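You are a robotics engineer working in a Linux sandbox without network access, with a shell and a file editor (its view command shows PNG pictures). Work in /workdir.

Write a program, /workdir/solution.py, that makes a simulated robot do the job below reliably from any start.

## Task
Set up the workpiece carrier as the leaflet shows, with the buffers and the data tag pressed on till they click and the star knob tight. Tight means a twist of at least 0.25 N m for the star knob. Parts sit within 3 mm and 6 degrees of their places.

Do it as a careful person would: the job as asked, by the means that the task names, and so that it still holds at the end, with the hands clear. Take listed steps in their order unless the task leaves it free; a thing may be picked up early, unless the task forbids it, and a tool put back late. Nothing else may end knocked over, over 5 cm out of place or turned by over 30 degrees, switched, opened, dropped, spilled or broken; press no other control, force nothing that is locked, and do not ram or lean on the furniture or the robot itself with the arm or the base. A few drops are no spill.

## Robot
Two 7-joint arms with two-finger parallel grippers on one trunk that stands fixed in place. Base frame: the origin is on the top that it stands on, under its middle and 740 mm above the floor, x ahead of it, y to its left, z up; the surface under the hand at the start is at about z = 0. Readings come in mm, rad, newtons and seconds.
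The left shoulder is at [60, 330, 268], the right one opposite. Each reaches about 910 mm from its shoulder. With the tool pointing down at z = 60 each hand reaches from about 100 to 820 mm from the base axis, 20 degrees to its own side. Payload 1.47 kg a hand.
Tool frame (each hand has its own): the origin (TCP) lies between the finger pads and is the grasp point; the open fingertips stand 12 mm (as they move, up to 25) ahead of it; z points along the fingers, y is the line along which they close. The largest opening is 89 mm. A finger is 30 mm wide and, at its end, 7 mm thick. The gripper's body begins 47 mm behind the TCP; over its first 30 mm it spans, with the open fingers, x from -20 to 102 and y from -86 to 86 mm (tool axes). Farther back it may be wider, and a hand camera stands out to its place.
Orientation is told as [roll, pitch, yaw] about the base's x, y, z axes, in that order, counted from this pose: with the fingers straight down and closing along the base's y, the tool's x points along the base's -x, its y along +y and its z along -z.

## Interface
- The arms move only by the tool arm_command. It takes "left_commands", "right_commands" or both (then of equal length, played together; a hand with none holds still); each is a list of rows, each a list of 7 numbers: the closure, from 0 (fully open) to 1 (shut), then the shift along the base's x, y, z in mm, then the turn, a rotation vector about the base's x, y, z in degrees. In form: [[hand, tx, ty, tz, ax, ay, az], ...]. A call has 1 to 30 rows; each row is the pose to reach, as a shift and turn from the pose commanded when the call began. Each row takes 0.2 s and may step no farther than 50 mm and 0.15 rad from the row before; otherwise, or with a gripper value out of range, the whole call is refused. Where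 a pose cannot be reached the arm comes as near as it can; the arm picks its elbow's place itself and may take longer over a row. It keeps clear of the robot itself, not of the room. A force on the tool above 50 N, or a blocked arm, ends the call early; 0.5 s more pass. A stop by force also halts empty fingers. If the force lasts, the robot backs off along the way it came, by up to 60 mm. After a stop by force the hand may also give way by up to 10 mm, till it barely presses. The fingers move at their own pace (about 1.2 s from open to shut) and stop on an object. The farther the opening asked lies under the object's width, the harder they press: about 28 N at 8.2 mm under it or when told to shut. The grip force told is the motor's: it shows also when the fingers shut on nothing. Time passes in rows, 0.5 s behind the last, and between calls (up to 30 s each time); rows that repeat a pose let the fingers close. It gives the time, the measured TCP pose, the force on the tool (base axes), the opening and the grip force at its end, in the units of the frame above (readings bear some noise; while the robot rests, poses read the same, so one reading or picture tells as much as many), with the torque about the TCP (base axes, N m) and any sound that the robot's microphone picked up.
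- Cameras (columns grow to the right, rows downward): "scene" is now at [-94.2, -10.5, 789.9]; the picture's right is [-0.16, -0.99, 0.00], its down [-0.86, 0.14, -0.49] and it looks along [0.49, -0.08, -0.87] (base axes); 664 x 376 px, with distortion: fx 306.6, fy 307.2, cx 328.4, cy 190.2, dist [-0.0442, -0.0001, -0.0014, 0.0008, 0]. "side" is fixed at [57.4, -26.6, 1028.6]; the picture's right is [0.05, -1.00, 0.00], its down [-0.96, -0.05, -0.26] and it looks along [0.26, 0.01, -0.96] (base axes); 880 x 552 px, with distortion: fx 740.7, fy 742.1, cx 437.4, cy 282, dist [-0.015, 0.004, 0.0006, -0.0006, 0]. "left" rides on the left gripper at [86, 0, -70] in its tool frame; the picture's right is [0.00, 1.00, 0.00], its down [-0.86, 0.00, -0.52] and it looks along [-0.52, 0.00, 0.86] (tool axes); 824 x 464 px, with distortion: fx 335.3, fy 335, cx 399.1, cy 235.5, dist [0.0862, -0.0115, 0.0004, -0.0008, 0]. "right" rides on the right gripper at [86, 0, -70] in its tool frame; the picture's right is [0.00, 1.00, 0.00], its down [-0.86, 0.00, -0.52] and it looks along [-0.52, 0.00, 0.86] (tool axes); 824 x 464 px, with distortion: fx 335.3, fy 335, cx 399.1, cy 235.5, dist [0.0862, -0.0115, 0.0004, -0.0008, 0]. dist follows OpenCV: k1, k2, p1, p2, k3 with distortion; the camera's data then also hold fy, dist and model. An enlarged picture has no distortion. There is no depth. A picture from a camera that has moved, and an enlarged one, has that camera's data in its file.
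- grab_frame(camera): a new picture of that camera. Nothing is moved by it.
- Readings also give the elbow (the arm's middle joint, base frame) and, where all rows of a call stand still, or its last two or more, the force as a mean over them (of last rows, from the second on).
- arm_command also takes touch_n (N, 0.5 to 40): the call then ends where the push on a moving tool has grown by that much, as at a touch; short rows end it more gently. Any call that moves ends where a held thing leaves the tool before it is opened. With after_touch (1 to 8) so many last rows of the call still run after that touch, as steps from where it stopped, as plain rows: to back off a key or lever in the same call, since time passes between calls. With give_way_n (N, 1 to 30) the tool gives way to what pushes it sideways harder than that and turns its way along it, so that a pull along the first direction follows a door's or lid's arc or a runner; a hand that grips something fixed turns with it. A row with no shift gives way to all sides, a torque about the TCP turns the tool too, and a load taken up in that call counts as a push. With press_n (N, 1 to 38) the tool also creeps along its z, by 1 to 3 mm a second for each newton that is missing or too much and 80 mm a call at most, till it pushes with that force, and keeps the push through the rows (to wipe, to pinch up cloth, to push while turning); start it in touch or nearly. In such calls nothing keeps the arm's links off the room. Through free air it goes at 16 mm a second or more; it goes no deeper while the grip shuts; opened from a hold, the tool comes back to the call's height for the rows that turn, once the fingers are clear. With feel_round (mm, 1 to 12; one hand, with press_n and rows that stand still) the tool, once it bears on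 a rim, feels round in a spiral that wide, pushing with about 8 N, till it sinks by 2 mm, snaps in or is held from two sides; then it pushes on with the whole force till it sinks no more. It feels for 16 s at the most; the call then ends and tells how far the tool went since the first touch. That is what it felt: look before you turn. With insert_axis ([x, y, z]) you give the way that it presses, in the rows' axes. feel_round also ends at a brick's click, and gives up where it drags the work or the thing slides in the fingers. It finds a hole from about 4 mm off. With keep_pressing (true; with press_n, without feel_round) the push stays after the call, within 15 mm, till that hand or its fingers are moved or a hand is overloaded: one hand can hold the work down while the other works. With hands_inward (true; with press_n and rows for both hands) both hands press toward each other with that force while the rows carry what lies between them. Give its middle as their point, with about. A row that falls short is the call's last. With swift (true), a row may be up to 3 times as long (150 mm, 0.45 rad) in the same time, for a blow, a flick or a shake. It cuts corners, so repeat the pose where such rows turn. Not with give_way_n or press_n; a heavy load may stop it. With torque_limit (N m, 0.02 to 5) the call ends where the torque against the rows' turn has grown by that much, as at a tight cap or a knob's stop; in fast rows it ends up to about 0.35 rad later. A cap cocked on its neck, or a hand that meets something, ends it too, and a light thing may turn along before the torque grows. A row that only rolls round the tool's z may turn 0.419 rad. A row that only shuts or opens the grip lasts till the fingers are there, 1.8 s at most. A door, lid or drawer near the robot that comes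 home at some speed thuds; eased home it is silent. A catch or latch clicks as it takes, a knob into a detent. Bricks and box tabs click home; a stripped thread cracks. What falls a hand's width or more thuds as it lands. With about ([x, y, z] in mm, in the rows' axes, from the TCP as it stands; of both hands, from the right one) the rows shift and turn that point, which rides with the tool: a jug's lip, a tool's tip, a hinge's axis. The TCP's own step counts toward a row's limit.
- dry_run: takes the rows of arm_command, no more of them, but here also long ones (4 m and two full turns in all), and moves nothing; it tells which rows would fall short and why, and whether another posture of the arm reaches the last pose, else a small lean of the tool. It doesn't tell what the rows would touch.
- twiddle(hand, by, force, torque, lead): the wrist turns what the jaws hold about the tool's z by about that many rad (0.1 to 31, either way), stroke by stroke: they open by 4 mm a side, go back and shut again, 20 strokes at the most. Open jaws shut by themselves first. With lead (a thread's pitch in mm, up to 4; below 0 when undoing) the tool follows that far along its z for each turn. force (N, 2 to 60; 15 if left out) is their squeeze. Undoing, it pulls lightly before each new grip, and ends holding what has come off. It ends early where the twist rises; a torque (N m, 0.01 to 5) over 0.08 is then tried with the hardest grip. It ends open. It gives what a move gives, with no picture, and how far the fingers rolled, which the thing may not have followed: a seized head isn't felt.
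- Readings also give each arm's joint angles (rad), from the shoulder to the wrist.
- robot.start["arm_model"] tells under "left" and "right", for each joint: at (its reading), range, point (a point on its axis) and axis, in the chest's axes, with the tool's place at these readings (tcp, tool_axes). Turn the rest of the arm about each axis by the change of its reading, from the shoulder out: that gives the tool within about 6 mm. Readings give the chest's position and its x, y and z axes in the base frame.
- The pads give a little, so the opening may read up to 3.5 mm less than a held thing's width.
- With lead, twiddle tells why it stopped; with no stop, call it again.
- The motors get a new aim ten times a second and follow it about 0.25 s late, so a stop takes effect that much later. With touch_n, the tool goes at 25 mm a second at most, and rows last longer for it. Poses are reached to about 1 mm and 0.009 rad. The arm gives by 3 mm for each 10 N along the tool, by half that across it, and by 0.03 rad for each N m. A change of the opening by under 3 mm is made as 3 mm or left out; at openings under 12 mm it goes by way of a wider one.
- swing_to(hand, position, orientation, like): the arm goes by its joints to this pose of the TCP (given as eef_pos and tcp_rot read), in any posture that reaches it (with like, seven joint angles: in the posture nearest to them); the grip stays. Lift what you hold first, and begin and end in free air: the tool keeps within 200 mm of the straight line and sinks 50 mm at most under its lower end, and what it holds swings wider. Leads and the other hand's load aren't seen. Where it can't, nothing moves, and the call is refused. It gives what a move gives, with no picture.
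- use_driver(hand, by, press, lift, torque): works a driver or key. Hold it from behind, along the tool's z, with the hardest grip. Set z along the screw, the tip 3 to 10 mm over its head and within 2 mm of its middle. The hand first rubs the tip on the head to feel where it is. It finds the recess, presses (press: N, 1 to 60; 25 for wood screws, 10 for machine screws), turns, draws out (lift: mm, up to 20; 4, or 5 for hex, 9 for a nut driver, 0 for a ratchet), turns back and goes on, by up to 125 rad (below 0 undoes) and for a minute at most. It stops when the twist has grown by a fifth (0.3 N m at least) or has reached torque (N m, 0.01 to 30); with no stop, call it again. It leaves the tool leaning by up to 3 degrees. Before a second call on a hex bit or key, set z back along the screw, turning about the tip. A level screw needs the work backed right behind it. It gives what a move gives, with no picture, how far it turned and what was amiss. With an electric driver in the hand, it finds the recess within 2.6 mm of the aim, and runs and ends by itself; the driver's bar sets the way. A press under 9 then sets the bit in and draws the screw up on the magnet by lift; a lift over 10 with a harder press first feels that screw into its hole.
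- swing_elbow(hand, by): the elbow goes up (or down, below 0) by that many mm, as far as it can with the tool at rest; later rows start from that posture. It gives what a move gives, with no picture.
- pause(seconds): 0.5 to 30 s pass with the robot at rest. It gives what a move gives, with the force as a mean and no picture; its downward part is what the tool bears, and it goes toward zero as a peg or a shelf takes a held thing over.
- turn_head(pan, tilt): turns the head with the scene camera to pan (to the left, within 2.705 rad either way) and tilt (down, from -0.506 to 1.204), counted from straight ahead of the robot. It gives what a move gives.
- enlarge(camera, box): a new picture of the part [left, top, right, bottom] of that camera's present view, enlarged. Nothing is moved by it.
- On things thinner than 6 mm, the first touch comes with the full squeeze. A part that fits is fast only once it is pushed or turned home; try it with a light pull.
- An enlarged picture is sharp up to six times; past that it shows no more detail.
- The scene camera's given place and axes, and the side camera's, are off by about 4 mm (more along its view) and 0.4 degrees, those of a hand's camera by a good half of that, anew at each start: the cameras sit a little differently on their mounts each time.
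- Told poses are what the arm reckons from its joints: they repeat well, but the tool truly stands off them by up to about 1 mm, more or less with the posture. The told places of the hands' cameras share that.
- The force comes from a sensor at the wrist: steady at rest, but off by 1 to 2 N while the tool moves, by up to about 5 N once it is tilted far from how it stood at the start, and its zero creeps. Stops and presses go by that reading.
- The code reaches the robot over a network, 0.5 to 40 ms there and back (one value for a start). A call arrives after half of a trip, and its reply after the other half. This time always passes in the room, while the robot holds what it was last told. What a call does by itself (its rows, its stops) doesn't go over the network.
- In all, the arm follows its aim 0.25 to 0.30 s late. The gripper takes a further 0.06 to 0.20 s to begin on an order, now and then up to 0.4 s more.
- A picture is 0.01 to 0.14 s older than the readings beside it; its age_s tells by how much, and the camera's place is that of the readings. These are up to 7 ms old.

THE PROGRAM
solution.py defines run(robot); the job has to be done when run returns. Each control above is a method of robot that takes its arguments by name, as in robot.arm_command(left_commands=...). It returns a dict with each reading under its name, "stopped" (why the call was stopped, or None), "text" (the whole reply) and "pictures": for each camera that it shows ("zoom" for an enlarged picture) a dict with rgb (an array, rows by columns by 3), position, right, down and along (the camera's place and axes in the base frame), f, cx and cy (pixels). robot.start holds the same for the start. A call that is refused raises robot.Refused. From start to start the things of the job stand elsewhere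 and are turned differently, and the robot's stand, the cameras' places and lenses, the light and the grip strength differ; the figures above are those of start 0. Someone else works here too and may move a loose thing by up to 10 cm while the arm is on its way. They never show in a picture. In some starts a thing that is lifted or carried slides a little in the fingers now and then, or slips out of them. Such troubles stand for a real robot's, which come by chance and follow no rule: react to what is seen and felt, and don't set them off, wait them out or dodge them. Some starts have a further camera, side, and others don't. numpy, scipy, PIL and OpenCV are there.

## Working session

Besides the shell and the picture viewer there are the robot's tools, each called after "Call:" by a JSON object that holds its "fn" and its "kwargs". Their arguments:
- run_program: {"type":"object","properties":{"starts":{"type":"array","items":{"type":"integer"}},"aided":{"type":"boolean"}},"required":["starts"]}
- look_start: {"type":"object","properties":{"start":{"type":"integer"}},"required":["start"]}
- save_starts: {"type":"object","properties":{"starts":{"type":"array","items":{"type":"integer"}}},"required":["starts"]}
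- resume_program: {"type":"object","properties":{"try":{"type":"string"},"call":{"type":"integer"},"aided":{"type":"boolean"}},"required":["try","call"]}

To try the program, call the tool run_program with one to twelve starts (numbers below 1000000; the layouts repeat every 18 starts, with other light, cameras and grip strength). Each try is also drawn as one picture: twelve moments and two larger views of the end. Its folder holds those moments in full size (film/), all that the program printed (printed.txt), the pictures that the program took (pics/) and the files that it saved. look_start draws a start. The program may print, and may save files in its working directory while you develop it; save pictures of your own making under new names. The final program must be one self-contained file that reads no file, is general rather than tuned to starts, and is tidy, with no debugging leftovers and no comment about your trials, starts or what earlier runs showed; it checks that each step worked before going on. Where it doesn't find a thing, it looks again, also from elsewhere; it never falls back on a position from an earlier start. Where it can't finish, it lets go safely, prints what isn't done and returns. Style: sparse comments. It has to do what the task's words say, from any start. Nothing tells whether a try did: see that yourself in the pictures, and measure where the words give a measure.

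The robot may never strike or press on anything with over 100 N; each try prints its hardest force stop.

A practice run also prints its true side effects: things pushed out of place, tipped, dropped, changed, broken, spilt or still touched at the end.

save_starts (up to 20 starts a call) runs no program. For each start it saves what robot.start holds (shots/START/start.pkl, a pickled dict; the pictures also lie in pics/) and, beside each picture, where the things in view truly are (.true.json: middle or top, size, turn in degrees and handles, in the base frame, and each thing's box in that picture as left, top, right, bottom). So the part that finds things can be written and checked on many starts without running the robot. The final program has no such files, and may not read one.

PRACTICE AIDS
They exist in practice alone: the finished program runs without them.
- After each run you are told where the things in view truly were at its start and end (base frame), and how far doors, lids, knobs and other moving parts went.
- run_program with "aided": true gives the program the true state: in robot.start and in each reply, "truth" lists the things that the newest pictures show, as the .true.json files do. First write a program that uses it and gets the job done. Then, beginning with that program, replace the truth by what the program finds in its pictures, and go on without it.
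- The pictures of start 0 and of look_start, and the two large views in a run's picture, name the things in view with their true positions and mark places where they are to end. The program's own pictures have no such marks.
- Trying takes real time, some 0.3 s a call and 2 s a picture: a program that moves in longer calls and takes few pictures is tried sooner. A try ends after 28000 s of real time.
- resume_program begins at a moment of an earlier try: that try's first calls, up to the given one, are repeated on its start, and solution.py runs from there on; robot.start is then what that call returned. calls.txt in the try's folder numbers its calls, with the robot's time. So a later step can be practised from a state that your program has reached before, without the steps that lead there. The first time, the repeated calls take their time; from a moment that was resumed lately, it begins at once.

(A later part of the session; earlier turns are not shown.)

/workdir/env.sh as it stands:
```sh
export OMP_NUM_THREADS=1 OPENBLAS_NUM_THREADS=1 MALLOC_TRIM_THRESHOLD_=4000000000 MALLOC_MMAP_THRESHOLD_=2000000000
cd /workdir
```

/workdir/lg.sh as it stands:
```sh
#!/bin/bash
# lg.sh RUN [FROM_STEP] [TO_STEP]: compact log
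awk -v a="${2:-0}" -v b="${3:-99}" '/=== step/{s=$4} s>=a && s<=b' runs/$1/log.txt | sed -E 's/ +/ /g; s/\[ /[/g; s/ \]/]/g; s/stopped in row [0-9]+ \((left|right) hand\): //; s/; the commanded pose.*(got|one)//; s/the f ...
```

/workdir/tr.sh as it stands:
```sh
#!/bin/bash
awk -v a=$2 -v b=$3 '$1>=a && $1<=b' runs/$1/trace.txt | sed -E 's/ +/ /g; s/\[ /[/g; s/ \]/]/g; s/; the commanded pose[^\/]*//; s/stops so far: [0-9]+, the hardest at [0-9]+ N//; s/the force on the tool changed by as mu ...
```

Call:
{"fn": "run_program", "kwargs": {"starts": [109,110,113,115,118,125,124,123,111,119,120,122]}}

```text
start 109: the program ran to its end; ended at 785 s after 417 calls; force stops 1, the hardest at 50 N; side effects: none; picture: runs/029_start109/film.png
truly, at the start (base frame, mm): carrier plate middle [328.0, -94.0, 39.0], turned 3.0 degrees; brass bush middle [200.0, -442.0, 12.0], turned 135.0 degrees; thin locating pin middle [249.0, -225.0, 27.0], turned -118.0 degrees; brass bush middle [327.0, -421.0, 22.0], turned -92.0 degrees; thick locating pin middle [271.0, -388.0, 32.0], turned -92.0 degrees; nest plate middle [399.0, -363.0, 38.0], turned -92.0 degrees; thick washer middle [288.0, 64.0, 14.0], turned -108.0 degrees; corner buffer middle [382.0, 221.0, 22.0], turned 97.0 degrees; corner buffer middle [400.0, 93.0, 22.0], turned 145.0 degrees; corner buffer middle [320.0, 187.0, 22.0], turned 162.0 degrees; corner buffer middle [306.0, 261.0, 22.0], turned -143.0 degrees; star knob middle [441.0, 210.0, 14.0], turned 23.0 degrees; data tag middle [267.0, 179.0, 19.0], turned -85.0 degrees; leaflet middle [569.0, -82.0, 133.0], turned -88.0 degrees; buffer board middle [323.0, 169.0, 9.0], turned -83.0 degrees; pin board middle [334.0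, -361.0, 15.0], turned -92.0 degrees
truly, at the end (base frame, mm): carrier plate middle [329.0, -96.0, 39.0], turned 2.0 degrees; brass bush middle [365.0, -94.0, 17.0], turned 127.0 degrees; thin locating pin middle [294.0, -97.0, 37.0], turned -5.0 degrees; brass bush middle [294.0, -97.0, 18.0], turned -47.0 degrees; thick locating pin middle [366.0, -94.0, 37.0], turned 6.0 degrees; nest plate middle [330.0, -95.0, 49.0], turned 2.0 degrees; thick washer middle [329.0, -96.0, 61.0], turned 174.0 degrees; corner buffer middle [248.0, -163.0, 30.0], turned 46.0 degrees; corner buffer middle [243.0, -35.0, 30.0], turned 146.0 degrees; corner buffer middle [411.0, -28.0, 30.0], turned 159.0 degrees; corner buffer middle [416.0, -156.0, 30.0], turned -78.0 degrees; star knob middle [329.0, -96.0, 79.0], turned -93.0 degrees; data tag middle [331.0, -153.0, 27.0], turned -113.0 degrees; orange wiper middle [302.0, 457.0, 19.0], its own corners [[203.0, 436.0, 26.0], [215.0, 513.0, 1.0], [401.0, 556.0, 1.0], [273.0, 413.0, 10.0]], 28% lying open; pin board middle [334.0, -361.0, 15.0], turned -92.0 degrees; blue t-shirt middle [521.0, 476.0, 46.0], its own corners (two of the hem, then the upper outer ends) [[423.0, 519.0, 2.0], [455.0, 501.0, 1.0], [424.0, 436.0, 31.0], [425.0, 451.0, 4.0]], the middle of its top edge [580.0, 455.0, 79.0], 13% lying open

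start 110: the program ran to its end; ended at 1203 s after 614 calls; force stops 0; side effects: none; picture: runs/029_start110/film.png
truly, at the start (base frame, mm): carrier plate middle [340.0, -18.0, 39.0], turned 161.0 degrees; brass bush middle [308.0, -399.0, 12.0], turned 81.0 degrees; thin locating pin middle [198.0, -316.0, 27.0], turned 140.0 degrees; brass bush middle [445.0, -313.0, 12.0], turned -7.0 degrees; thick locating pin middle [309.0, -173.0, 27.0], turned -99.0 degrees; nest plate middle [385.0, -285.0, 38.0], turned -90.0 degrees; thick washer middle [275.0, 258.0, 16.0], turned -98.0 degrees; corner buffer middle [419.0, 328.0, 22.0], turned 99.0 degrees; corner buffer middle [441.0, 161.0, 19.0], turned -109.0 degrees; corner buffer middle [341.0, 295.0, 22.0], turned 82.0 degrees; corner buffer middle [328.0, 174.0, 22.0], turned -52.0 degrees; star knob middle [260.0, 175.0, 26.0], turned 174.0 degrees; data tag middle [283.0, 318.0, 19.0], turned 82.0 degrees; leaflet middle [577.0, -39.0, 133.0], turned -91.0 degrees; buffer board middle [335.0, 250.0, 9.0], turned -98.0 degrees; orange wiper middle [302.0, 507.0, 19.0], its own corners [[203.0, 486.0, 26.0], [215.0, 563.0, 1.0], [401.0, 606.0, 1.0], [273.0, 463.0, 10.0]], 28% lying open
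truly, at the end (base frame, mm): carrier plate middle [340.0, -18.0, 39.0], turned 161.0 degrees; brass bush middle [375.0, -30.0, 18.0], turned -5.0 degrees; thin locating pin middle [375.0, -30.0, 37.0], turned -30.0 degrees; brass bush middle [306.0, -6.0, 17.0], turned -16.0 degrees; thick locating pin middle [306.0, -6.0, 37.0], turned -78.0 degrees; nest plate middle [341.0, -17.0, 49.0], turned 161.0 degrees; thick washer middle [341.0, -18.0, 61.0], turned 167.0 degrees; corner buffer middle [440.0, 15.0, 30.0], turned 105.0 degrees; corner buffer middle [282.0, 70.0, 30.0], turned 129.0 degrees; corner buffer middle [399.0, -106.0, 30.0], turned 37.0 degrees; corner buffer middle [240.0, -52.0, 30.0], turned -74.0 degrees; star knob middle [340.0, -18.0, 79.0], turned 5.0 degrees; data tag middle [359.0, 36.0, 27.0], turned 124.0 degrees; orange wiper middle [302.0, 507.0, 19.0], its own corners [[203.0, 486.0, 26.0], [215.0, 563.0, 1.0], [401.0, 606.0, 1.0], [273.0, 463.0, 10.0]], 28% lying open; blue t-shirt middle [521.0, 526.0, 46.0], its own corners (two of the hem, then the upper outer ends) [[423.0, 569.0, 2.0], [455.0, 551.0, 1.0], [424.0, 486.0, 31.0], [425.0, 501.0, 4.0]], the middle of its top edge [580.0, 505.0, 79.0], 13% lying open; pin board middle [320.0, -285.0, 15.0], turned -90.0 degrees
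the bush did not come along; looking again
right hand stopped in row 1 (right hand): the held thing left the tool; the commanded pose is now the measured one; looking again
right hand stopped in row 1 (right hand): the held thing left the tool; the commanded pose is now the measured one; looking again

start 113: the program ran to its end; ended at 873 s after 584 calls; force stops 0; side effects: none; picture: runs/029_start113/film.png
truly, at the start (base frame, mm): carrier plate middle [247.0, 69.0, 39.0], turned -89.0 degrees; brass bush middle [161.0, -103.0, 12.0], turned 85.0 degrees; thin locating pin middle [197.0, -185.0, 32.0], turned -86.0 degrees; brass bush middle [259.0, -271.0, 22.0], turned -86.0 degrees; thick locating pin middle [221.0, -64.0, 27.0], turned 125.0 degrees; nest plate middle [325.0, -206.0, 38.0], turned -86.0 degrees; thick washer middle [203.0, 332.0, 16.0], turned -95.0 degrees; corner buffer middle [356.0, 388.0, 22.0], turned -45.0 degrees; corner buffer middle [287.0, 253.0, 22.0], turned 53.0 degrees; corner buffer middle [267.0, 371.0, 22.0], turned 85.0 degrees; corner buffer middle [379.0, 239.0, 17.0], turned 3.0 degrees; star knob middle [218.0, 221.0, 14.0], turned -20.0 degrees; data tag middle [220.0, 417.0, 19.0], turned 58.0 degrees; leaflet middle [524.0, 143.0, 133.0], turned -91.0 degrees; blue t-shirt middle [471.0, 626.0, 46.0], its own corners (two of the hem, then the upper outer ends) [[372.0, 669.0, 2.0], [405.0, 651.0, 1.0], [374.0, 586.0, 31.0], [375.0, 601.0, 4.0]], the middle of its top edge [530.0, 605.0, 79.0], 13% lying open; orange wiper middle [252.0, 607.0, 19.0], its own corners [[153.0, 586.0, 26.0], [165.0, 663.0, 1.0], [351.0, 706.0, 1.0], [223.0, 563.0, 10.0]], 28% lying open
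truly, at the end (base frame, mm): carrier plate middle [247.0, 68.0, 39.0], turned -89.0 degrees; brass bush middle [248.0, 32.0, 17.0], turned 91.0 degrees; thin locating pin middle [247.0, 104.0, 37.0], turned -151.0 degrees; brass bush middle [247.0, 104.0, 18.0], turned -12.0 degrees; thick locating pin middle [248.0, 32.0, 37.0], turned 121.0 degrees; nest plate middle [248.0, 68.0, 49.0], turned -90.0 degrees; thick washer middle [248.0, 68.0, 61.0], turned 112.0 degrees; corner buffer middle [311.0, 152.0, 30.0], turned -91.0 degrees; corner buffer middle [183.0, 151.0, 30.0], turned 8.0 degrees; corner buffer middle [312.0, -16.0, 30.0], turned -88.0 degrees; corner buffer middle [184.0, -17.0, 30.0], turned 101.0 degrees; star knob middle [247.0, 68.0, 79.0], turned -78.0 degrees; data tag middle [190.0, 67.0, 27.0], turned -22.0 degrees; orange wiper middle [252.0, 607.0, 19.0], its own corners [[153.0, 586.0, 26.0], [165.0, 663.0, 1.0], [351.0, 706.0, 1.0], [223.0, 563.0, 10.0]], 28% lying open; buffer board middle [263.0, 327.0, 9.0], turned -95.0 degrees; blue t-shirt middle [471.0, 626.0, 46.0], its own corners (two of the hem, then the upper outer ends) [[372.0, 669.0, 2.0], [405.0, 651.0, 1.0], [374.0, 586.0, 31.0], [375.0, 601.0, 4.0]], the middle of its top edge [530.0, 605.0, 79.0], 13% lying open
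the washer cannot be grasped; looking again

start 115: the program ran to its end; ended at 749 s after 397 calls; force stops 0; side effects: none; picture: runs/029_start115/film.png
truly, at the start (base frame, mm): carrier plate middle [270.0, -44.0, 39.0], turned -23.0 degrees; brass bush middle [325.0, -222.0, 22.0], turned -87.0 degrees; thin locating pin middle [199.0, -376.0, 27.0], turned -138.0 degrees; brass bush middle [331.0, -342.0, 22.0], turned -87.0 degrees; thick locating pin middle [195.0, -233.0, 27.0], turned 172.0 degrees; nest plate middle [398.0, -279.0, 38.0], turned -87.0 degrees; thick washer middle [366.0, 320.0, 13.0], turned 28.0 degrees; corner buffer middle [394.0, 112.0, 17.0], turned 26.0 degrees; corner buffer middle [428.0, 241.0, 22.0], turned 141.0 degrees; corner buffer middle [330.0, 240.0, 22.0], turned -149.0 degrees; corner buffer middle [320.0, 175.0, 22.0], turned 90.0 degrees; star knob middle [232.0, 165.0, 26.0], turned 0.0 degrees; data tag middle [245.0, 289.0, 19.0], turned -53.0 degrees; leaflet middle [574.0, -35.0, 133.0], turned -87.0 degrees; buffer board middle [320.0, 220.0, 9.0], turned -90.0 degrees; pin board middle [333.0, -282.0, 15.0], turned -87.0 degrees
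truly, at the end (base frame, mm): carrier plate middle [271.0, -44.0, 39.0], turned -23.0 degrees; brass bush middle [238.0, -30.0, 18.0], turned 0.0 degrees; thin locating pin middle [238.0, -30.0, 37.0], turned 55.0 degrees; brass bush middle [304.0, -58.0, 17.0], turned -21.0 degrees; thick locating pin middle [303.0, -58.0, 37.0], turned -76.0 degrees; nest plate middle [271.0, -44.0, 49.0], turned -23.0 degrees; thick washer middle [270.0, -44.0, 61.0], turned 78.0 degrees; corner buffer middle [323.0, -135.0, 30.0], turned -39.0 degrees; corner buffer middle [169.0, -70.0, 30.0], turned 90.0 degrees; corner buffer middle [218.0, 48.0, 30.0], turned 172.0 degrees; corner buffer middle [373.0, -17.0, 30.0], turned 69.0 degrees; star knob middle [271.0, -44.0, 79.0], turned -60.0 degrees; data tag middle [249.0, -96.0, 27.0], turned 11.0 degrees; orange wiper middle [302.0, 507.0, 19.0], its own corners [[203.0, 486.0, 26.0], [215.0, 563.0, 1.0], [401.0, 606.0, 1.0], [273.0, 462.0, 10.0]], 28% lying open; blue t-shirt middle [522.0, 526.0, 46.0], its own corners (two of the hem, then the upper outer ends) [[423.0, 569.0, 2.0], [455.0, 550.0, 1.0], [425.0, 486.0, 31.0], [425.0, 501.0, 4.0]], the middle of its top edge [580.0, 504.0, 79.0], 13% lying open; pin board middle [333.0, -282.0, 15.0], turned -87.0 degrees

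start 118: the program ran to its end; ended at 902 s after 470 calls; force stops 0; side effects: none; picture: runs/029_start118/film.png
truly, at the start (base frame, mm): carrier plate middle [296.0, 7.0, 39.0], turned 98.0 degrees; brass bush middle [395.0, -111.0, 12.0], turned 110.0 degrees; thin locating pin middle [208.0, -205.0, 32.0], turned -90.0 degrees; brass bush middle [265.0, -295.0, 22.0], turned -90.0 degrees; thick locating pin middle [160.0, -349.0, 27.0], turned 120.0 degrees; nest plate middle [335.0, -235.0, 38.0], turned -90.0 degrees; thick washer middle [395.0, 311.0, 10.0], turned 87.0 degrees; corner buffer middle [391.0, 177.0, 18.0], turned -91.0 degrees; corner buffer middle [392.0, 236.0, 17.0], turned 83.0 degrees; corner buffer middle [352.0, 376.0, 17.0], turned -41.0 degrees; corner buffer middle [295.0, 249.0, 22.0], turned 154.0 degrees; star knob middle [241.0, 154.0, 15.0], turned 118.0 degrees; data tag middle [249.0, 317.0, 19.0], turned -33.0 degrees; blue t-shirt middle [472.0, 576.0, 46.0], its own corners (two of the hem, then the upper outer ends) [[373.0, 619.0, 2.0], [405.0, 600.0, 1.0], [375.0, 536.0, 31.0], [375.0, 551.0, 4.0]], the middle of its top edge [530.0, 554.0, 79.0], 13% lying open; leaflet middle [536.0, 34.0, 133.0], turned -90.0 degrees; orange wiper middle [252.0, 557.0, 19.0], its own corners [[153.0, 536.0, 26.0], [165.0, 613.0, 1.0], [351.0, 656.0, 1.0], [223.0, 512.0, 10.0]], 28% lying open
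truly, at the end (base frame, mm): carrier plate middle [296.0, 6.0, 39.0], turned 98.0 degrees; brass bush middle [291.0, 41.0, 17.0], turned -7.0 degrees; thin locating pin middle [302.0, -29.0, 37.0], turned 40.0 degrees; brass bush middle [301.0, -29.0, 18.0], turned 25.0 degrees; thick locating pin middle [291.0, 42.0, 37.0], turned -40.0 degrees; nest plate middle [297.0, 6.0, 49.0], turned 98.0 degrees; thick washer middle [296.0, 6.0, 61.0], turned 136.0 degrees; corner buffer middle [347.0, 99.0, 30.0], turned -164.0 degrees; corner buffer middle [371.0, -68.0, 30.0], turned 9.0 degrees; corner buffer middle [244.0, -86.0, 30.0], turned 141.0 degrees; corner buffer middle [220.0, 80.0, 30.0], turned 96.0 degrees; star knob middle [296.0, 6.0, 79.0], turned 5.0 degrees; data tag middle [352.0, 15.0, 27.0], turned 31.0 degrees; orange wiper middle [252.0, 557.0, 19.0], its own corners [[153.0, 536.0, 26.0], [165.0, 613.0, 1.0], [351.0, 656.0, 1.0], [223.0, 512.0, 10.0]], 28% lying open; blue t-shirt middle [472.0, 576.0, 46.0], its own corners (two of the hem, then the upper outer ends) [[373.0, 619.0, 2.0], [405.0, 600.0, 1.0], [375.0, 536.0, 31.0], [375.0, 551.0, 4.0]], the middle of its top edge [530.0, 554.0, 79.0], 13% lying open; buffer board middle [270.0, 270.0, 9.0], turned -90.0 degrees

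start 125: the program ran to its end; ended at 866 s after 421 calls; force stops 0; side effects: none; picture: runs/029_start125/film.png
truly, at the start (base frame, mm): carrier plate middle [282.0, 16.0, 39.0], turned -92.0 degrees; brass bush middle [442.0, -128.0, 12.0], turned 171.0 degrees; thin locating pin middle [258.0, -205.0, 32.0], turned -90.0 degrees; brass bush middle [315.0, -295.0, 22.0], turned -90.0 degrees; thick locating pin middle [198.0, -307.0, 27.0], turned -68.0 degrees; nest plate middle [385.0, -235.0, 38.0], turned -90.0 degrees; thick washer middle [338.0, 304.0, 16.0], turned -154.0 degrees; corner buffer middle [379.0, 373.0, 19.0], turned 50.0 degrees; corner buffer middle [385.0, 225.0, 22.0], turned 90.0 degrees; corner buffer middle [404.0, 291.0, 22.0], turned -160.0 degrees; corner buffer middle [329.0, 163.0, 17.0], turned 111.0 degrees; star knob middle [260.0, 210.0, 26.0], turned 90.0 degrees; data tag middle [286.0, 361.0, 19.0], turned -163.0 degrees; leaflet middle [579.0, 40.0, 133.0], turned -90.0 degrees; buffer board middle [320.0, 270.0, 9.0], turned -90.0 degrees; pin board middle [320.0, -235.0, 15.0], turned -90.0 degrees
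truly, at the end (base frame, mm): carrier plate middle [283.0, 16.0, 39.0], turned -92.0 degrees; brass bush middle [284.0, 52.0, 18.0], turned 67.0 degrees; thin locating pin middle [284.0, 52.0, 37.0], turned -76.0 degrees; brass bush middle [281.0, -20.0, 17.0], turned -32.0 degrees; thick locating pin middle [281.0, -20.0, 37.0], turned 98.0 degrees; nest plate middle [283.0, 17.0, 49.0], turned -92.0 degrees; thick washer middle [283.0, 16.0, 61.0], turned 149.0 degrees; corner buffer middle [216.0, -66.0, 30.0], turned 24.0 degrees; corner buffer middle [344.0, -70.0, 30.0], turned 57.0 degrees; corner buffer middle [349.0, 98.0, 30.0], turned -137.0 degrees; corner buffer middle [221.0, 102.0, 30.0], turned 155.0 degrees; star knob middle [283.0, 16.0, 79.0], turned -169.0 degrees; data tag middle [226.0, 18.0, 27.0], turned -129.0 degrees; orange wiper middle [302.0, 557.0, 19.0], its own corners [[203.0, 536.0, 26.0], [215.0, 613.0, 1.0], [401.0, 656.0, 1.0], [273.0, 513.0, 10.0]], 28% lying open; blue t-shirt middle [521.0, 576.0, 46.0], its own corners (two of the hem, then the upper outer ends) [[423.0, 619.0, 2.0], [455.0, 601.0, 1.0], [424.0, 536.0, 31.0], [425.0, 551.0, 4.0]], the middle of its top edge [580.0, 555.0, 79.0], 13% lying open; buffer board middle [320.0, 270.0, 9.0], turned -90.0 degrees

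start 124: the program ran to its end; ended at 976 s after 497 calls; force stops 1, the hardest at 50 N; side effects: none; picture: runs/029_start124/film.png
truly, at the start (base frame, mm): carrier plate middle [222.0, 14.0, 39.0], turned -101.0 degrees; brass bush middle [434.0, -149.0, 12.0], turned -75.0 degrees; thin locating pin middle [283.0, -399.0, 11.0], turned -6.0 degrees; brass bush middle [394.0, -294.0, 12.0], turned -158.0 degrees; thick locating pin middle [149.0, -205.0, 27.0], turned -159.0 degrees; nest plate middle [335.0, -235.0, 38.0], turned -90.0 degrees; thick washer middle [210.0, 270.0, 16.0], turned -90.0 degrees; corner buffer middle [339.0, 165.0, 18.0], turned -76.0 degrees; corner buffer middle [335.0, 225.0, 22.0], turned 90.0 degrees; corner buffer middle [278.0, 165.0, 18.0], turned 72.0 degrees; corner buffer middle [270.0, 225.0, 22.0], turned 90.0 degrees; star knob middle [200.0, 184.0, 26.0], turned -174.0 degrees; data tag middle [239.0, 335.0, 19.0], turned -97.0 degrees; blue t-shirt middle [472.0, 576.0, 46.0], its own corners (two of the hem, then the upper outer ends) [[373.0, 619.0, 2.0], [405.0, 600.0, 1.0], [375.0, 536.0, 31.0], [375.0, 551.0, 4.0]], the middle of its top edge [530.0, 554.0, 79.0], 13% lying open; leaflet middle [518.0, 126.0, 133.0], turned -89.0 degrees; orange wiper middle [252.0, 557.0, 19.0], its own corners [[153.0, 536.0, 26.0], [165.0, 613.0, 1.0], [351.0, 656.0, 1.0], [223.0, 512.0, 10.0]], 28% lying open
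truly, at the end (base frame, mm): carrier plate middle [221.0, 16.0, 39.0], turned -101.0 degrees; brass bush middle [214.0, -19.0, 17.0], turned -77.0 degrees; thin locating pin middle [228.0, 51.0, 37.0], turned -6.0 degrees; brass bush middle [228.0, 51.0, 18.0], turned -59.0 degrees; thick locating pin middle [214.0, -19.0, 37.0], turned 105.0 degrees; nest plate middle [221.0, 16.0, 49.0], turned -101.0 degrees; thick washer middle [222.0, 16.0, 61.0], turned 142.0 degrees; corner buffer middle [175.0, 111.0, 30.0], turned 158.0 degrees; corner buffer middle [301.0, 86.0, 30.0], turned 62.0 degrees; corner buffer middle [142.0, -54.0, 30.0], turned 12.0 degrees; corner buffer middle [268.0, -79.0, 30.0], turned 140.0 degrees; star knob middle [221.0, 16.0, 79.0], turned 91.0 degrees; data tag middle [166.0, 27.0, 27.0], turned -70.0 degrees; orange wiper middle [252.0, 557.0, 19.0], its own corners [[153.0, 536.0, 26.0], [165.0, 613.0, 1.0], [351.0, 656.0, 1.0], [223.0, 512.0, 10.0]], 28% lying open; blue t-shirt middle [472.0, 576.0, 46.0], its own corners (two of the hem, then the upper outer ends) [[373.0, 619.0, 2.0], [405.0, 600.0, 1.0], [375.0, 536.0, 31.0], [375.0, 551.0, 4.0]], the middle of its top edge [530.0, 554.0, 79.0], 13% lying open; buffer board middle [270.0, 270.0, 9.0], turned -90.0 degrees
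the buffer is not in its seat; looking again

start 123: the program ran to its end; ended at 918 s after 532 calls; force stops 1, the hardest at 50 N; side effects: none; picture: runs/029_start123/film.png
truly, at the start (base frame, mm): carrier plate middle [296.0, 10.0, 39.0], turned 122.0 degrees; brass bush middle [365.0, -175.0, 22.0], turned -90.0 degrees; thin locating pin middle [194.0, -192.0, 11.0], turned 91.0 degrees; brass bush middle [507.0, -311.0, 14.0], turned 90.0 degrees; thick locating pin middle [247.0, -294.0, 27.0], turned 43.0 degrees; nest plate middle [435.0, -235.0, 38.0], turned -90.0 degrees; thick washer middle [415.0, 171.0, 14.0], turned 161.0 degrees; corner buffer middle [494.0, 224.0, 17.0], turned -99.0 degrees; corner buffer middle [357.0, 338.0, 22.0], turned 3.0 degrees; corner buffer middle [297.0, 312.0, 22.0], turned 177.0 degrees; corner buffer middle [328.0, 234.0, 22.0], turned -115.0 degrees; star knob middle [431.0, 342.0, 26.0], turned -73.0 degrees; data tag middle [275.0, 158.0, 15.0], turned 1.0 degrees; buffer board middle [370.0, 270.0, 9.0], turned -90.0 degrees; pin board middle [370.0, -235.0, 15.0], turned -90.0 degrees; leaflet middle [635.0, 20.0, 133.0], turned -90.0 degrees
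truly, at the end (base frame, mm): carrier plate middle [297.0, 9.0, 39.0], turned 122.0 degrees; brass bush middle [316.0, -21.0, 18.0], turned -41.0 degrees; thin locating pin middle [315.0, -21.0, 37.0], turned -127.0 degrees; brass bush middle [277.0, 39.0, 17.0], turned 105.0 degrees; thick locating pin middle [278.0, 39.0, 37.0], turned -157.0 degrees; nest plate middle [297.0, 10.0, 49.0], turned 122.0 degrees; thick washer middle [297.0, 9.0, 61.0], turned 45.0 degrees; corner buffer middle [307.0, 114.0, 30.0], turned -179.0 degrees; corner buffer middle [396.0, -28.0, 30.0], turned -86.0 degrees; corner buffer middle [287.0, -96.0, 30.0], turned 108.0 degrees; corner buffer middle [198.0, 47.0, 30.0], turned -141.0 degrees; star knob middle [297.0, 9.0, 79.0], turned 143.0 degrees; data tag middle [345.0, 39.0, 27.0], turned -28.0 degrees; orange wiper middle [352.0, 557.0, 19.0], its own corners [[253.0, 536.0, 26.0], [265.0, 613.0, 1.0], [451.0, 656.0, 1.0], [323.0, 512.0, 10.0]], 28% lying open; buffer board middle [370.0, 270.0, 9.0], turned -90.0 degrees; pin board middle [370.0, -235.0, 15.0], turned -90.0 degrees

start 111: the program ran to its end; ended at 932 s after 481 calls; force stops 1, the hardest at 50 N; side effects: none; picture: runs/029_start111/film.png
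truly, at the start (base frame, mm): carrier plate middle [259.0, 15.0, 39.0], turned -97.0 degrees; brass bush middle [107.0, -197.0, 12.0], turned -19.0 degrees; thin locating pin middle [265.0, -123.0, 27.0], turned 160.0 degrees; brass bush middle [269.0, -318.0, 22.0], turned -95.0 degrees; thick locating pin middle [153.0, -286.0, 11.0], turned -16.0 degrees; nest plate middle [343.0, -264.0, 38.0], turned -95.0 degrees; thick washer middle [233.0, 297.0, 16.0], turned -7.0 degrees; corner buffer middle [374.0, 349.0, 22.0], turned 16.0 degrees; corner buffer middle [393.0, 227.0, 22.0], turned 157.0 degrees; corner buffer middle [306.0, 308.0, 22.0], turned 84.0 degrees; corner buffer middle [296.0, 218.0, 22.0], turned 84.0 degrees; star knob middle [250.0, 361.0, 26.0], turned -16.0 degrees; data tag middle [308.0, 168.0, 19.0], turned -170.0 degrees; leaflet middle [535.0, 20.0, 133.0], turned -90.0 degrees; buffer board middle [301.0, 263.0, 9.0], turned -96.0 degrees; pin board middle [278.0, -259.0, 15.0], turned -95.0 degrees
truly, at the end (base frame, mm): carrier plate middle [259.0, 15.0, 39.0], turned -97.0 degrees; brass bush middle [255.0, -21.0, 17.0], turned -12.0 degrees; thin locating pin middle [263.0, 51.0, 37.0], turned 178.0 degrees; brass bush middle [263.0, 51.0, 18.0], turned -47.0 degrees; thick locating pin middle [255.0, -21.0, 37.0], turned -12.0 degrees; nest plate middle [258.0, 16.0, 49.0], turned -96.0 degrees; thick washer middle [259.0, 14.0, 61.0], turned 91.0 degrees; corner buffer middle [186.0, -61.0, 30.0], turned -58.0 degrees; corner buffer middle [205.0, 106.0, 30.0], turned 120.0 degrees; corner buffer middle [332.0, 91.0, 30.0], turned 83.0 degrees; corner buffer middle [313.0, -76.0, 30.0], turned 53.0 degrees; star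 knob middle [259.0, 15.0, 79.0], turned -135.0 degrees; data tag middle [203.0, 22.0, 27.0], turned 164.0 degrees; orange wiper middle [252.0, 557.0, 19.0], its own corners [[153.0, 536.0, 26.0], [165.0, 613.0, 1.0], [351.0, 656.0, 1.0], [223.0, 512.0, 10.0]], 28% lying open; blue t-shirt middle [472.0, 576.0, 46.0], its own corners (two of the hem, then the upper outer ends) [[373.0, 619.0, 2.0], [405.0, 600.0, 1.0], [375.0, 536.0, 31.0], [375.0, 551.0, 4.0]], the middle of its top edge [530.0, 554.0, 79.0], 13% lying open; pin board middle [310.0, -263.0, 15.0], turned -96.0 degrees

start 119: the program ran to its end; ended at 1018 s after 535 calls; force stops 0; side effects: none; picture: runs/029_start119/film.png
truly, at the start (base frame, mm): carrier plate middle [223.0, -38.0, 39.0], turned 156.0 degrees; brass bush middle [329.0, -227.0, 22.0], turned -93.0 degrees; thin locating pin middle [197.0, -313.0, 27.0], turned 150.0 degrees; brass bush middle [254.0, -405.0, 12.0], turned 44.0 degrees; thick locating pin middle [173.0, -193.0, 11.0], turned -92.0 degrees; nest plate middle [396.0, -290.0, 38.0], turned -93.0 degrees; thick washer middle [396.0, 319.0, 14.0], turned 151.0 degrees; corner buffer middle [413.0, 240.0, 22.0], turned -178.0 degrees; corner buffer middle [243.0, 131.0, 22.0], turned -34.0 degrees; corner buffer middle [334.0, 322.0, 20.0], turned 42.0 degrees; corner buffer middle [304.0, 205.0, 22.0], turned -104.0 degrees; star knob middle [311.0, 40.0, 14.0], turned -98.0 degrees; data tag middle [259.0, 331.0, 15.0], turned -180.0 degrees; leaflet middle [568.0, -55.0, 133.0], turned -92.0 degrees; blue t-shirt middle [522.0, 526.0, 46.0], its own corners (two of the hem, then the upper outer ends) [[423.0, 569.0, 2.0], [455.0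, 550.0, 1.0], [425.0, 486.0, 31.0], [425.0, 501.0, 4.0]], the middle of its top edge [580.0, 504.0, 79.0], 13% lying open; buffer board middle [320.0, 220.0, 9.0], turned -90.0 degrees
truly, at the end (base frame, mm): carrier plate middle [223.0, -39.0, 39.0], turned 153.0 degrees; brass bush middle [255.0, -56.0, 18.0], turned -67.0 degrees; thin locating pin middle [255.0, -55.0, 37.0], turned -50.0 degrees; brass bush middle [191.0, -22.0, 17.0], turned -42.0 degrees; thick locating pin middle [191.0, -23.0, 37.0], turned -63.0 degrees; nest plate middle [223.0, -39.0, 49.0], turned 153.0 degrees; thick washer middle [223.0, -39.0, 61.0], turned 166.0 degrees; corner buffer middle [327.0, -20.0, 30.0], turned 141.0 degrees; corner buffer middle [269.0, -134.0, 30.0], turned 3.0 degrees; corner buffer middle [177.0, 56.0, 30.0], turned 78.0 degrees; corner buffer middle [119.0, -58.0, 30.0], turned -156.0 degrees; star knob middle [223.0, -39.0, 79.0], turned 31.0 degrees; data tag middle [249.0, 12.0, 27.0], turned -143.0 degrees; orange wiper middle [302.0, 507.0, 19.0], its own corners [[203.0, 486.0, 26.0], [215.0, 563.0, 1.0], [401.0, 606.0, 1.0], [273.0, 462.0, 10.0]], 28% lying open; blue t-shirt middle [522.0, 526.0, 46.0], its own corners (two of the hem, then the upper outer ends) [[423.0, 569.0, 2.0], [455.0, 550.0, 1.0], [425.0, 486.0, 31.0], [425.0, 501.0, 4.0]], the middle of its top edge [580.0, 504.0, 79.0], 13% lying open; pin board middle [331.0, -288.0, 15.0], turned -93.0 degrees
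left hand stopped in row 15 (left hand): the held thing left the tool; the commanded pose is now the measured one; looking again

start 120: the program ran to its end; ended at 963 s after 507 calls; force stops 0; side effects: none; picture: runs/029_start120/film.png
truly, at the start (base frame, mm): carrier plate middle [289.0, 23.0, 39.0], turned -92.0 degrees; brass bush middle [278.0, -178.0, 22.0], turned -89.0 degrees; thin locating pin middle [222.0, -209.0, 32.0], turned -89.0 degrees; brass bush middle [280.0, -298.0, 22.0], turned -89.0 degrees; thick locating pin middle [197.0, -105.0, 11.0], turned 176.0 degrees; nest plate middle [349.0, -238.0, 38.0], turned -89.0 degrees; thick washer middle [224.0, 155.0, 4.0], turned -87.0 degrees; corner buffer middle [367.0, 357.0, 22.0], turned 125.0 degrees; corner buffer middle [347.0, 176.0, 22.0], turned 125.0 degrees; corner buffer middle [358.0, 290.0, 22.0], turned 63.0 degrees; corner buffer middle [270.0, 225.0, 22.0], turned 90.0 degrees; star knob middle [172.0, 219.0, 26.0], turned 167.0 degrees; data tag middle [266.0, 283.0, 19.0], turned -155.0 degrees; leaflet middle [520.0, 65.0, 133.0], turned -90.0 degrees; buffer board middle [270.0, 270.0, 9.0], turned -90.0 degrees; blue t-shirt middle [472.0, 576.0, 46.0], its own corners (two of the hem, then the upper outer ends) [[373.0, 619.0, 2.0], [405.0, 600.0, 1.0], [375.0, 536.0, 31.0], [375.0, 551.0, 4.0]], the middle of its top edge [530.0, 554.0, 79.0], 13% lying open
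truly, at the end (base frame, mm): carrier plate middle [289.0, 22.0, 39.0], turned -92.0 degrees; brass bush middle [288.0, -14.0, 17.0], turned -12.0 degrees; thin locating pin middle [290.0, 58.0, 37.0], turned -155.0 degrees; brass bush middle [290.0, 58.0, 18.0], turned -20.0 degrees; thick locating pin middle [288.0, -13.0, 37.0], turned -73.0 degrees; nest plate middle [289.0, 23.0, 49.0], turned -92.0 degrees; thick washer middle [289.0, 23.0, 61.0], turned -78.0 degrees; corner buffer middle [228.0, 108.0, 30.0], turned 64.0 degrees; corner buffer middle [355.0, 104.0, 30.0], turned 114.0 degrees; corner buffer middle [222.0, -60.0, 30.0], turned -7.0 degrees; corner buffer middle [350.0, -64.0, 30.0], turned 43.0 degrees; star knob middle [289.0, 22.0, 79.0], turned 145.0 degrees; data tag middle [232.0, 24.0, 27.0], turned -93.0 degrees; orange wiper middle [252.0, 557.0, 19.0], its own corners [[153.0, 536.0, 26.0], [165.0, 613.0, 1.0], [351.0, 656.0, 1.0], [223.0, 512.0, 10.0]], 28% lying open; blue t-shirt middle [472.0, 576.0, 46.0], its own corners (two of the hem, then the upper outer ends) [[373.0, 619.0, 2.0], [405.0, 600.0, 1.0], [375.0, 536.0, 31.0], [375.0, 551.0, 4.0]], the middle of its top edge [530.0, 554.0, 79.0], 13% lying open; buffer board middle [270.0, 270.0, 9.0], turned -90.0 degrees
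the buffer is not in its seat; looking again
right hand stopped in row 7 (right hand): the held thing left the tool; the commanded pose is now the measured one; looking again

start 122: the program ran to its end; ended at 1208 s after 597 calls; force stops 1, the hardest at 50 N; side effects: none; picture: runs/029_start122/film.png
truly, at the start (base frame, mm): carrier plate middle [234.0, 65.0, 39.0], turned -88.0 degrees; brass bush middle [98.0, -133.0, 12.0], turned -27.0 degrees; thin locating pin middle [213.0, -70.0, 27.0], turned 124.0 degrees; brass bush middle [441.0, -158.0, 12.0], turned 84.0 degrees; thick locating pin middle [200.0, -366.0, 11.0], turned 172.0 degrees; nest plate middle [330.0, -208.0, 38.0], turned -97.0 degrees; thick washer middle [295.0, 227.0, 10.0], turned -123.0 degrees; corner buffer middle [355.0, 425.0, 22.0], turned -32.0 degrees; corner buffer middle [348.0, 296.0, 22.0], turned 111.0 degrees; corner buffer middle [374.0, 361.0, 17.0], turned 167.0 degrees; corner buffer middle [214.0, 368.0, 22.0], turned 64.0 degrees; star knob middle [186.0, 228.0, 17.0], turned 61.0 degrees; data tag middle [288.0, 343.0, 19.0], turned 174.0 degrees; leaflet middle [517.0, 104.0, 133.0], turned -90.0 degrees; blue t-shirt middle [472.0, 626.0, 46.0], its own corners (two of the hem, then the upper outer ends) [[373.0, 669.0, 2.0], [405.0, 650.0, 1.0], [375.0, 586.0, 31.0], [375.0, 601.0, 4.0]], the middle of its top edge [530.0, 604.0, 79.0], 13% lying open; orange wiper middle [252.0, 607.0, 19.0], its own corners [[153.0, 586.0, 26.0], [165.0, 663.0, 1.0], [351.0, 706.0, 1.0], [223.0, 562.0, 10.0]], 28% lying open
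truly, at the end (base frame, mm): carrier plate middle [220.0, 60.0, 39.0], turned -89.0 degrees; brass bush middle [221.0, 25.0, 17.0], turned 72.0 degrees; thin locating pin middle [219.0, 96.0, 37.0], turned 128.0 degrees; brass bush middle [219.0, 96.0, 18.0], turned -164.0 degrees; thick locating pin middle [221.0, 25.0, 37.0], turned -32.0 degrees; nest plate middle [219.0, 60.0, 49.0], turned -89.0 degrees; thick washer middle [220.0, 61.0, 61.0], turned -103.0 degrees; corner buffer middle [282.0, 146.0, 30.0], turned -87.0 degrees; corner buffer middle [154.0, 143.0, 30.0], turned 85.0 degrees; corner buffer middle [158.0, -25.0, 30.0], turned 38.0 degrees; corner buffer middle [286.0, -22.0, 30.0], turned -123.0 degrees; star knob middle [220.0, 60.0, 79.0], turned -50.0 degrees; data tag middle [163.0, 59.0, 27.0], turned 43.0 degrees; orange wiper middle [252.0, 607.0, 19.0], its own corners [[153.0, 586.0, 26.0], [165.0, 663.0, 1.0], [351.0, 706.0, 1.0], [223.0, 562.0, 10.0]], 28% lying open; buffer board middle [253.0, 337.0, 9.0], turned -90.0 degrees; blue t-shirt middle [472.0, 626.0, 46.0], its own corners (two of the hem, then the upper outer ends) [[373.0, 669.0, 2.0], [405.0, 650.0, 1.0], [375.0, 586.0, 31.0], [375.0, 601.0, 4.0]], the middle of its top edge [530.0, 604.0, 79.0], 13% lying open
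the bush has moved; looking again
the carrier has moved; looking again
```

```bash
cd /workdir && . ./env.sh; for r in runs/029_*; do echo == $r; grep -h "passed its limit\|crack\|thud" $r/trace.txt | cut -c1-75,150-330 | head -5; done; for s in 110 113 124 120 122; do echo; echo "#### $s"; W=170 ./lg.sh 029_start$s | grep -v "elbow\|things" | grep -B5 "TROUBLE" | cut -c1-170; done
```

```text
== runs/029_start109
 145.8 arm_com l 8 {'press_n': 36, 'insert_axis': [0, 0, -1]} [410.7 -27.4 eard: snap / stops so far: 1, the hardest at 50 N / stopped in row 7 (left hand): the force on the tool passed its limit at 50 N (the readings are from after the stop); the commande
== runs/029_start110
== runs/029_start111
 251.2 arm_com l 8 {'press_n': 36, 'insert_axis': [0, 0, -1]} [205.2 104.8 d: snap / stops so far: 1, the hardest at 50 N / stopped in row 3 (left hand): the force on the tool passed its limit at 50 N (the readings are from after the stop); the commanded p
== runs/029_start113
== runs/029_start115
== runs/029_start118
== runs/029_start119
== runs/029_start120
== runs/029_start122
 365.7 arm_com l 8 {'press_n': 36, 'insert_axis': [0, 0, -1]} [176.5  62.5 eard: snap / stops so far: 1, the hardest at 50 N / stopped in row 3 (left hand): the force on the tool passed its limit at 50 N (the readings are from after the stop); the commande
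== runs/029_start123
 194.3 arm_com l 8 {'press_n': 36, 'insert_axis': [0, 0, -1]} [286.7 -95.8 d: snap / stops so far: 1, the hardest at 50 N / stopped in row 5 (left hand): the force on the tool passed its limit at 50 N (the readings are from after the stop); the commanded p
== runs/029_start124
 396.7 arm_com l 8 {'press_n': 36, 'insert_axis': [0, 0, -1]} [140.8 -55.4 eard: snap / stops so far: 1, the hardest at 50 N / stopped in row 4 (left hand): the force on the tool passed its limit at 50 N (the readings are from after the stop); the commande
== runs/029_start125

#### 110
 343.2 inspect bush [310.31 -398.78 11.74] [44, 45] [('bush', 0, 129), ('bush', 0, 128), ('bush', 0, 128), ('bush', 0, 127)] [309.82 -399.07 12.57]
 343.2 plan right 4.36 b 0 w 27.6 10 final [0. -0. -1.] [381. -24. 47.] [0. 0. -1.]
 350.4 pregrasp 46 0.87 237 [-0.36 -0.3 0.13]
 354.6 down [0.35 -0.26 0.94] False [309.69 -399.07 12.35] 0
 355.8 shut 27.1 27.6 [0.1 -0.4 0.7]
 357.9 TROUBLE the bush did not come along
--
 493.8 inspect thin pin [199.7 -317.46 26.98] [61, 62] [('thin pin', 1, 81), ('thin pin', 1, 81), ('thin pin', 1, 81), ('thin pin', 179, 52)] [198.61 -316.82 27.63]
 493.8 plan right 4.77 b -20 w 11.8 10 final [-0.34 -0.05 -0.94] [370. -25. 71.] [0.28 -0.19 -0.94]
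 502.7 pregrasp 63 0.72 159 [0.74 0.55 0.02]
 507.3 down [-0.3 -0.08 -0.51] False [198.5 -316.53 27.4] 0
 508.4 shut 12.0 11.8 [-0.3 -0.1 0.]
 512.1 TROUBLE right hand the held thing left the tool
--
 753.3 inspect thin pin [452.06 -523.89 10.84] [76, 77] [('thin pin', 91, 98), ('thin pin', 91, 96), ('thin pin', 90, 82), ('thin pin', 90, 81)] [454.97 -522.74 11.]
 753.3 plan right 7.51 b -30 w 11.8 10 final [0.45 0.75 -0.48] [386. -43. 69.] [-0.33 0.38 -0.87]
 760.7 pregrasp 78 0.64 208 [-0.71 0.25 0.16]
 765.2 down [-0.5 -0.53 0.04] False [454.85 -522.63 10.79] 91
 766.3 shut 12.0 11.8 [0.1 0.1 0.5]
 768.8 TROUBLE right hand the held thing left the tool

#### 113
 558.0 plan right 16.74 b 0 w 31.4 5 final [-0. -0. -1.] [248. 69. 84.] [0. 0. -1.]
 558.0 plan right 16.79 b 0 w 31.4 5 final [-0. -0. -1.] [250. 74. 84.] [0. 0. -1.]
 558.0 plan right 16.91 b 0 w 31.4 5 final [-0. -0. -1.] [247. 65. 84.] [0. 0. -1.]
 558.0 plan right 17.19 b 0 w 31.4 5 final [-0. -0. -1.] [250. 78. 84.] [0. 0. -1.]
 558.0 plan right 17.22 b 0 w 31.4 5 final [-0. -0. -1.] [246. 61. 84.] [0. 0. -1.]
 558.0 TROUBLE the washer cannot be grasped

#### 124
 134.5 carrier 12 0.76 461 [-0.14 -0.02 1.05] -0.13
 138.5 lower 6 [0.25 -0.06 11.83] True
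 141.3 lower 15 [0.65 -2.06 5.63] True
 143.9 carrier 13 0.82 485 [0.21 -0.59 1.53] -0.03
 143.9 seat buffer 0.41 [0.03 0. 5.88] 0.1
 143.9 TROUBLE the buffer is not in its seat

#### 120
 132.6 carrier 12 0.82 448 [-0.28 -0.37 0.03] -0.06
 136.6 lower 6 [0.33 0.65 11.99] True
 138.9 lower 15 [1.03 -2.25 5.29] False
 141.6 carrier 13 0.86 483 [0.26 0.24 0.44] 0.04
 141.6 seat buffer 0.4 [0.02 0.02 5.42] 0.0
 141.6 TROUBLE the buffer is not in its seat
--
 529.1 inspect thick pin [196.07 -104.99 12.68] [68, 69] [('thick pin', 91, 103), ('thick pin', 91, 102), ('thick pin', 91, 31), ('thick pin', 91, 30)] [195.87 -103.94 11
 529.1 plan right 14.54 b 80 w 21.8 10 [-0.08 -0.19 -0.98] [404. -525. 32.] [0.09 0.15 -0.98]
 555.9 pregrasp 70 0.8 184 [0.8 -0.62 -0.09]
 560.9 down [0.92 -0.54 -0.41] False [196.25 -103.95 11.62] 91
 562.2 shut 21.7 21.8 [-0.5 -0.2 0.4]
 570.9 TROUBLE right hand the held thing left the tool

#### 122
 508.5 seat bush 0.83 [0.24 0.13 -0.19] 0.0
 508.5 === step 6 bush
 516.6 inspect bush [97.57 -132.76 11.56] [55, 56] [('bush', 178, 130), ('bush', 178, 128), ('bush', 174, 91), ('bush', 173, 85)] [97.86 -132.73 12.42]
 524.1 plan right 20.1 b 160 w 17.7 10 [-0.07 -0.33 -0.94] [404. -404. 32.] [-0. 0.82 -0.57]
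 539.8 pregrasp 57 0.01 274 [-0.21 -0.19 0.01]
 539.8 TROUBLE the bush has moved
--
 975.4 lower 6 [0.57 -1.18 6.71] True
1046.1 twiddle [229.3 63.1 111.8] None
1115.6 twiddle [222.4 59.8 103.1] None
1142.3 twiddle [221.5 59.2 101.4] the twist at the wrist rose to the torque asked for
1144.5 carrier 101 0.13 130 [-0.32 -2.84 -0.23] -0.62
1144.5 TROUBLE the carrier has moved
```

```bash
cd /workdir && . ./env.sh && ./tr.sh 029_start122 955 1210 | cut -c1-250 | head -24; W=170 ./lg.sh 029_start122 940 1210 | cut -c1-200 | grep -v elbow; echo; W=170 ./lg.sh 029_start113 520 700 | cut -c1-150 | awk '!/plan right 1[0-9]/' | head -40
```

```text
 956.4 r 9 {} [403.5 -376.7 93.7] F [-0.1 -0.4 1.2] gap 48.0 q [-1.2 -0.4 1.1 2.6 0.5 0.7 -2.2] 
 957.4 r 1 {} [403.5 -377.8 94.7] F [-0.2 0.1 0.8] gap 48.0 q [-1.2 -0.4 1.1 2.6 0.5 0.8 -2.2] 
 960.8 r 14 {'touch_n': 7} [404. -376.8 39.] F [-0.1 -0.1 0.9] gap 48.0 q [-1.7 -0.1 1.6 2.7 0.3 0.5 -2.] 
 962.0 r 1 {} [404.1 -376.7 39.2] F [-0.4 0.3 1.7] gap 40.8 q [-1.7 -0.1 1.6 2.7 0.3 0.5 -2.] 
 964.0 r 7 {'touch_n': 15} [404.1 -376.9 69.2] F [-0.1 -0.1 0.5] gap 40.8 q [-1.3 -0.3 1.3 2.7 0.5 0.6 -2.1] 
 968.9 r 21 {} [268.6 -26.4 127.7] F [-0.3 0. 0.7] gap 40.8 q [-0.4 -0.7 1.3 2.5 0.8 1.1 -2.1] 
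 970.5 r 5 {} [233.7 65.1 134.] F [0.1 -0.3 0.7] gap 40.8 q [-0.5 -0.7 1.5 2.3 0.8 1.1 -2.1] 
 971.9 swing_e r 0 {'by': 64.63030008386966} [233.5 64.8 133.2] F [-0.3 -0.2 0.9] gap 40.8 q [-0.5 -0.1 1.6 2.3 0.2 0.8 -1.6] 
 973.2 r 1 {} [232.9 65. 121.4] F [0.1 0. 0.3] gap 40.8 q [-0.6 -0.2 1.8 2.3 0.3 0.8 -1.7] 
 975.4 r 12 {'touch_n': 6} [233.2 64.1 111.6] F [0.7 -0.3 1.3] gap 40.8 q [-0.7 -0.2 1.8 2.3 0.3 0.8 -1.7]  / stopped in row 8 (right hand): TOUCH
1046.1 twiddle r 0 {'by': 31, 'force': 25, 'torque': 0.4, 'lead': 1.25} [229.3 63.1 111.8] F [-0.4 -0.2 0.8] gap 60.8 q [-0.5 -0.7 1.6 2.3 0.9 1. 0.9]  / fingers rolled: 18.675 / strokes: 7
1047.2 r 3 {'touch_n': 6} [229.3 63.3 103.9] F [-0.2 -0.1 1.] gap 60.8 q [-0.5 -0.7 1.6 2.3 0.9 1. 0.8] 
1115.6 twiddle r 0 {'by': 31, 'force': 25, 'torque': 0.4, 'lead': 1.25} [222.4 59.8 103.1] F [-0.4 -0.5 0.8] gap 60.1 q [-0.5 -0.8 1.6 2.3 1. 1. 1.7]  / fingers rolled: 16.581 / strokes: 6
1116.4 r 1 {'touch_n': 6} [222.4 59.8 103.1] F [-0.4 -0.6 0.8] gap 60.1 q [-0.5 -0.8 1.6 2.3 1. 1. 1.7] 
1142.3 twiddle r 0 {'by': 31, 'force': 25, 'torque': 0.4, 'lead': 1.25} [221.5 59.2 101.4] F [-0.3 -0.7 0.7] gap 60.1 q [-0.5 -0.5 1.6 2.4 0.7 0.9 0.9]  / fingers rolled: 2.758 / strokes: 3 / stopped: the twist at the wrist rose to the torque asked f
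1143.3 r 1 {} [221.5 59.2 101.4] F [-0.3 -0.5 0.8] gap 66.0 q [-0.5 -0.5 1.6 2.4 0.7 0.9 0.9] 
1144.5 r 3 {} [222.7 57.2 157.] F [-0.4 -0.1 0.6] gap 66.0 q [-0.3 -0.5 1.4 2.3 0.6 1. 0.9] 
1146.1 swing_e r 0 {'by': 35.886613672710496} [222.9 56.9 156.5] F [-0.3 -0.4 0.5] gap 66.0 q [-0. -0.2 1.1 2.4 0.3 0.9 1.2] 
1150.6 r 15 {} [299.6 -468.9 340.2] F [-0.2 -0.6 0.7] gap 66.0 q [-0.2 -0.7 -0.2 2.3 -0.2 1.5 0.2] 
1153.0 l 8 {} [329.7 169.4 385.3] F [-0.3 0.1 -0.4] gap 38.0 q [-0.3 -1.1 0.5 2.3 0.4 1.4 0.1] 
1154.5 swing_e l 0 {'by': 56.30132313136755} [329.8 169.8 385.2] F [-0.3 0.2 -0.4] gap 38.0 q [0.5 -0.8 0.2 2.4 -0.1 1.3 0.6] 
1159.5 l 21 {} [307.6 327.7 389.4] F [-0.1 -0.2 0.1] gap 38.0 q [-0.3 -0.7 0.2 2.2 0.1 1.7 2.2] 
1161.5 l 7 {} [300. 380.1 389.4] F [-0.5 -0.1 0.1] gap 38.0 q [-0.6 -0.6 0.3 2.1 0.1 1.8 2.8] 
1166.4 l 21 {} [299.8 470. 339.6] F [0. 0. -0.2] gap 38.0 q [0.1 -0.8 -0.4 2.3 -0.3 1.6 0.3] 
```

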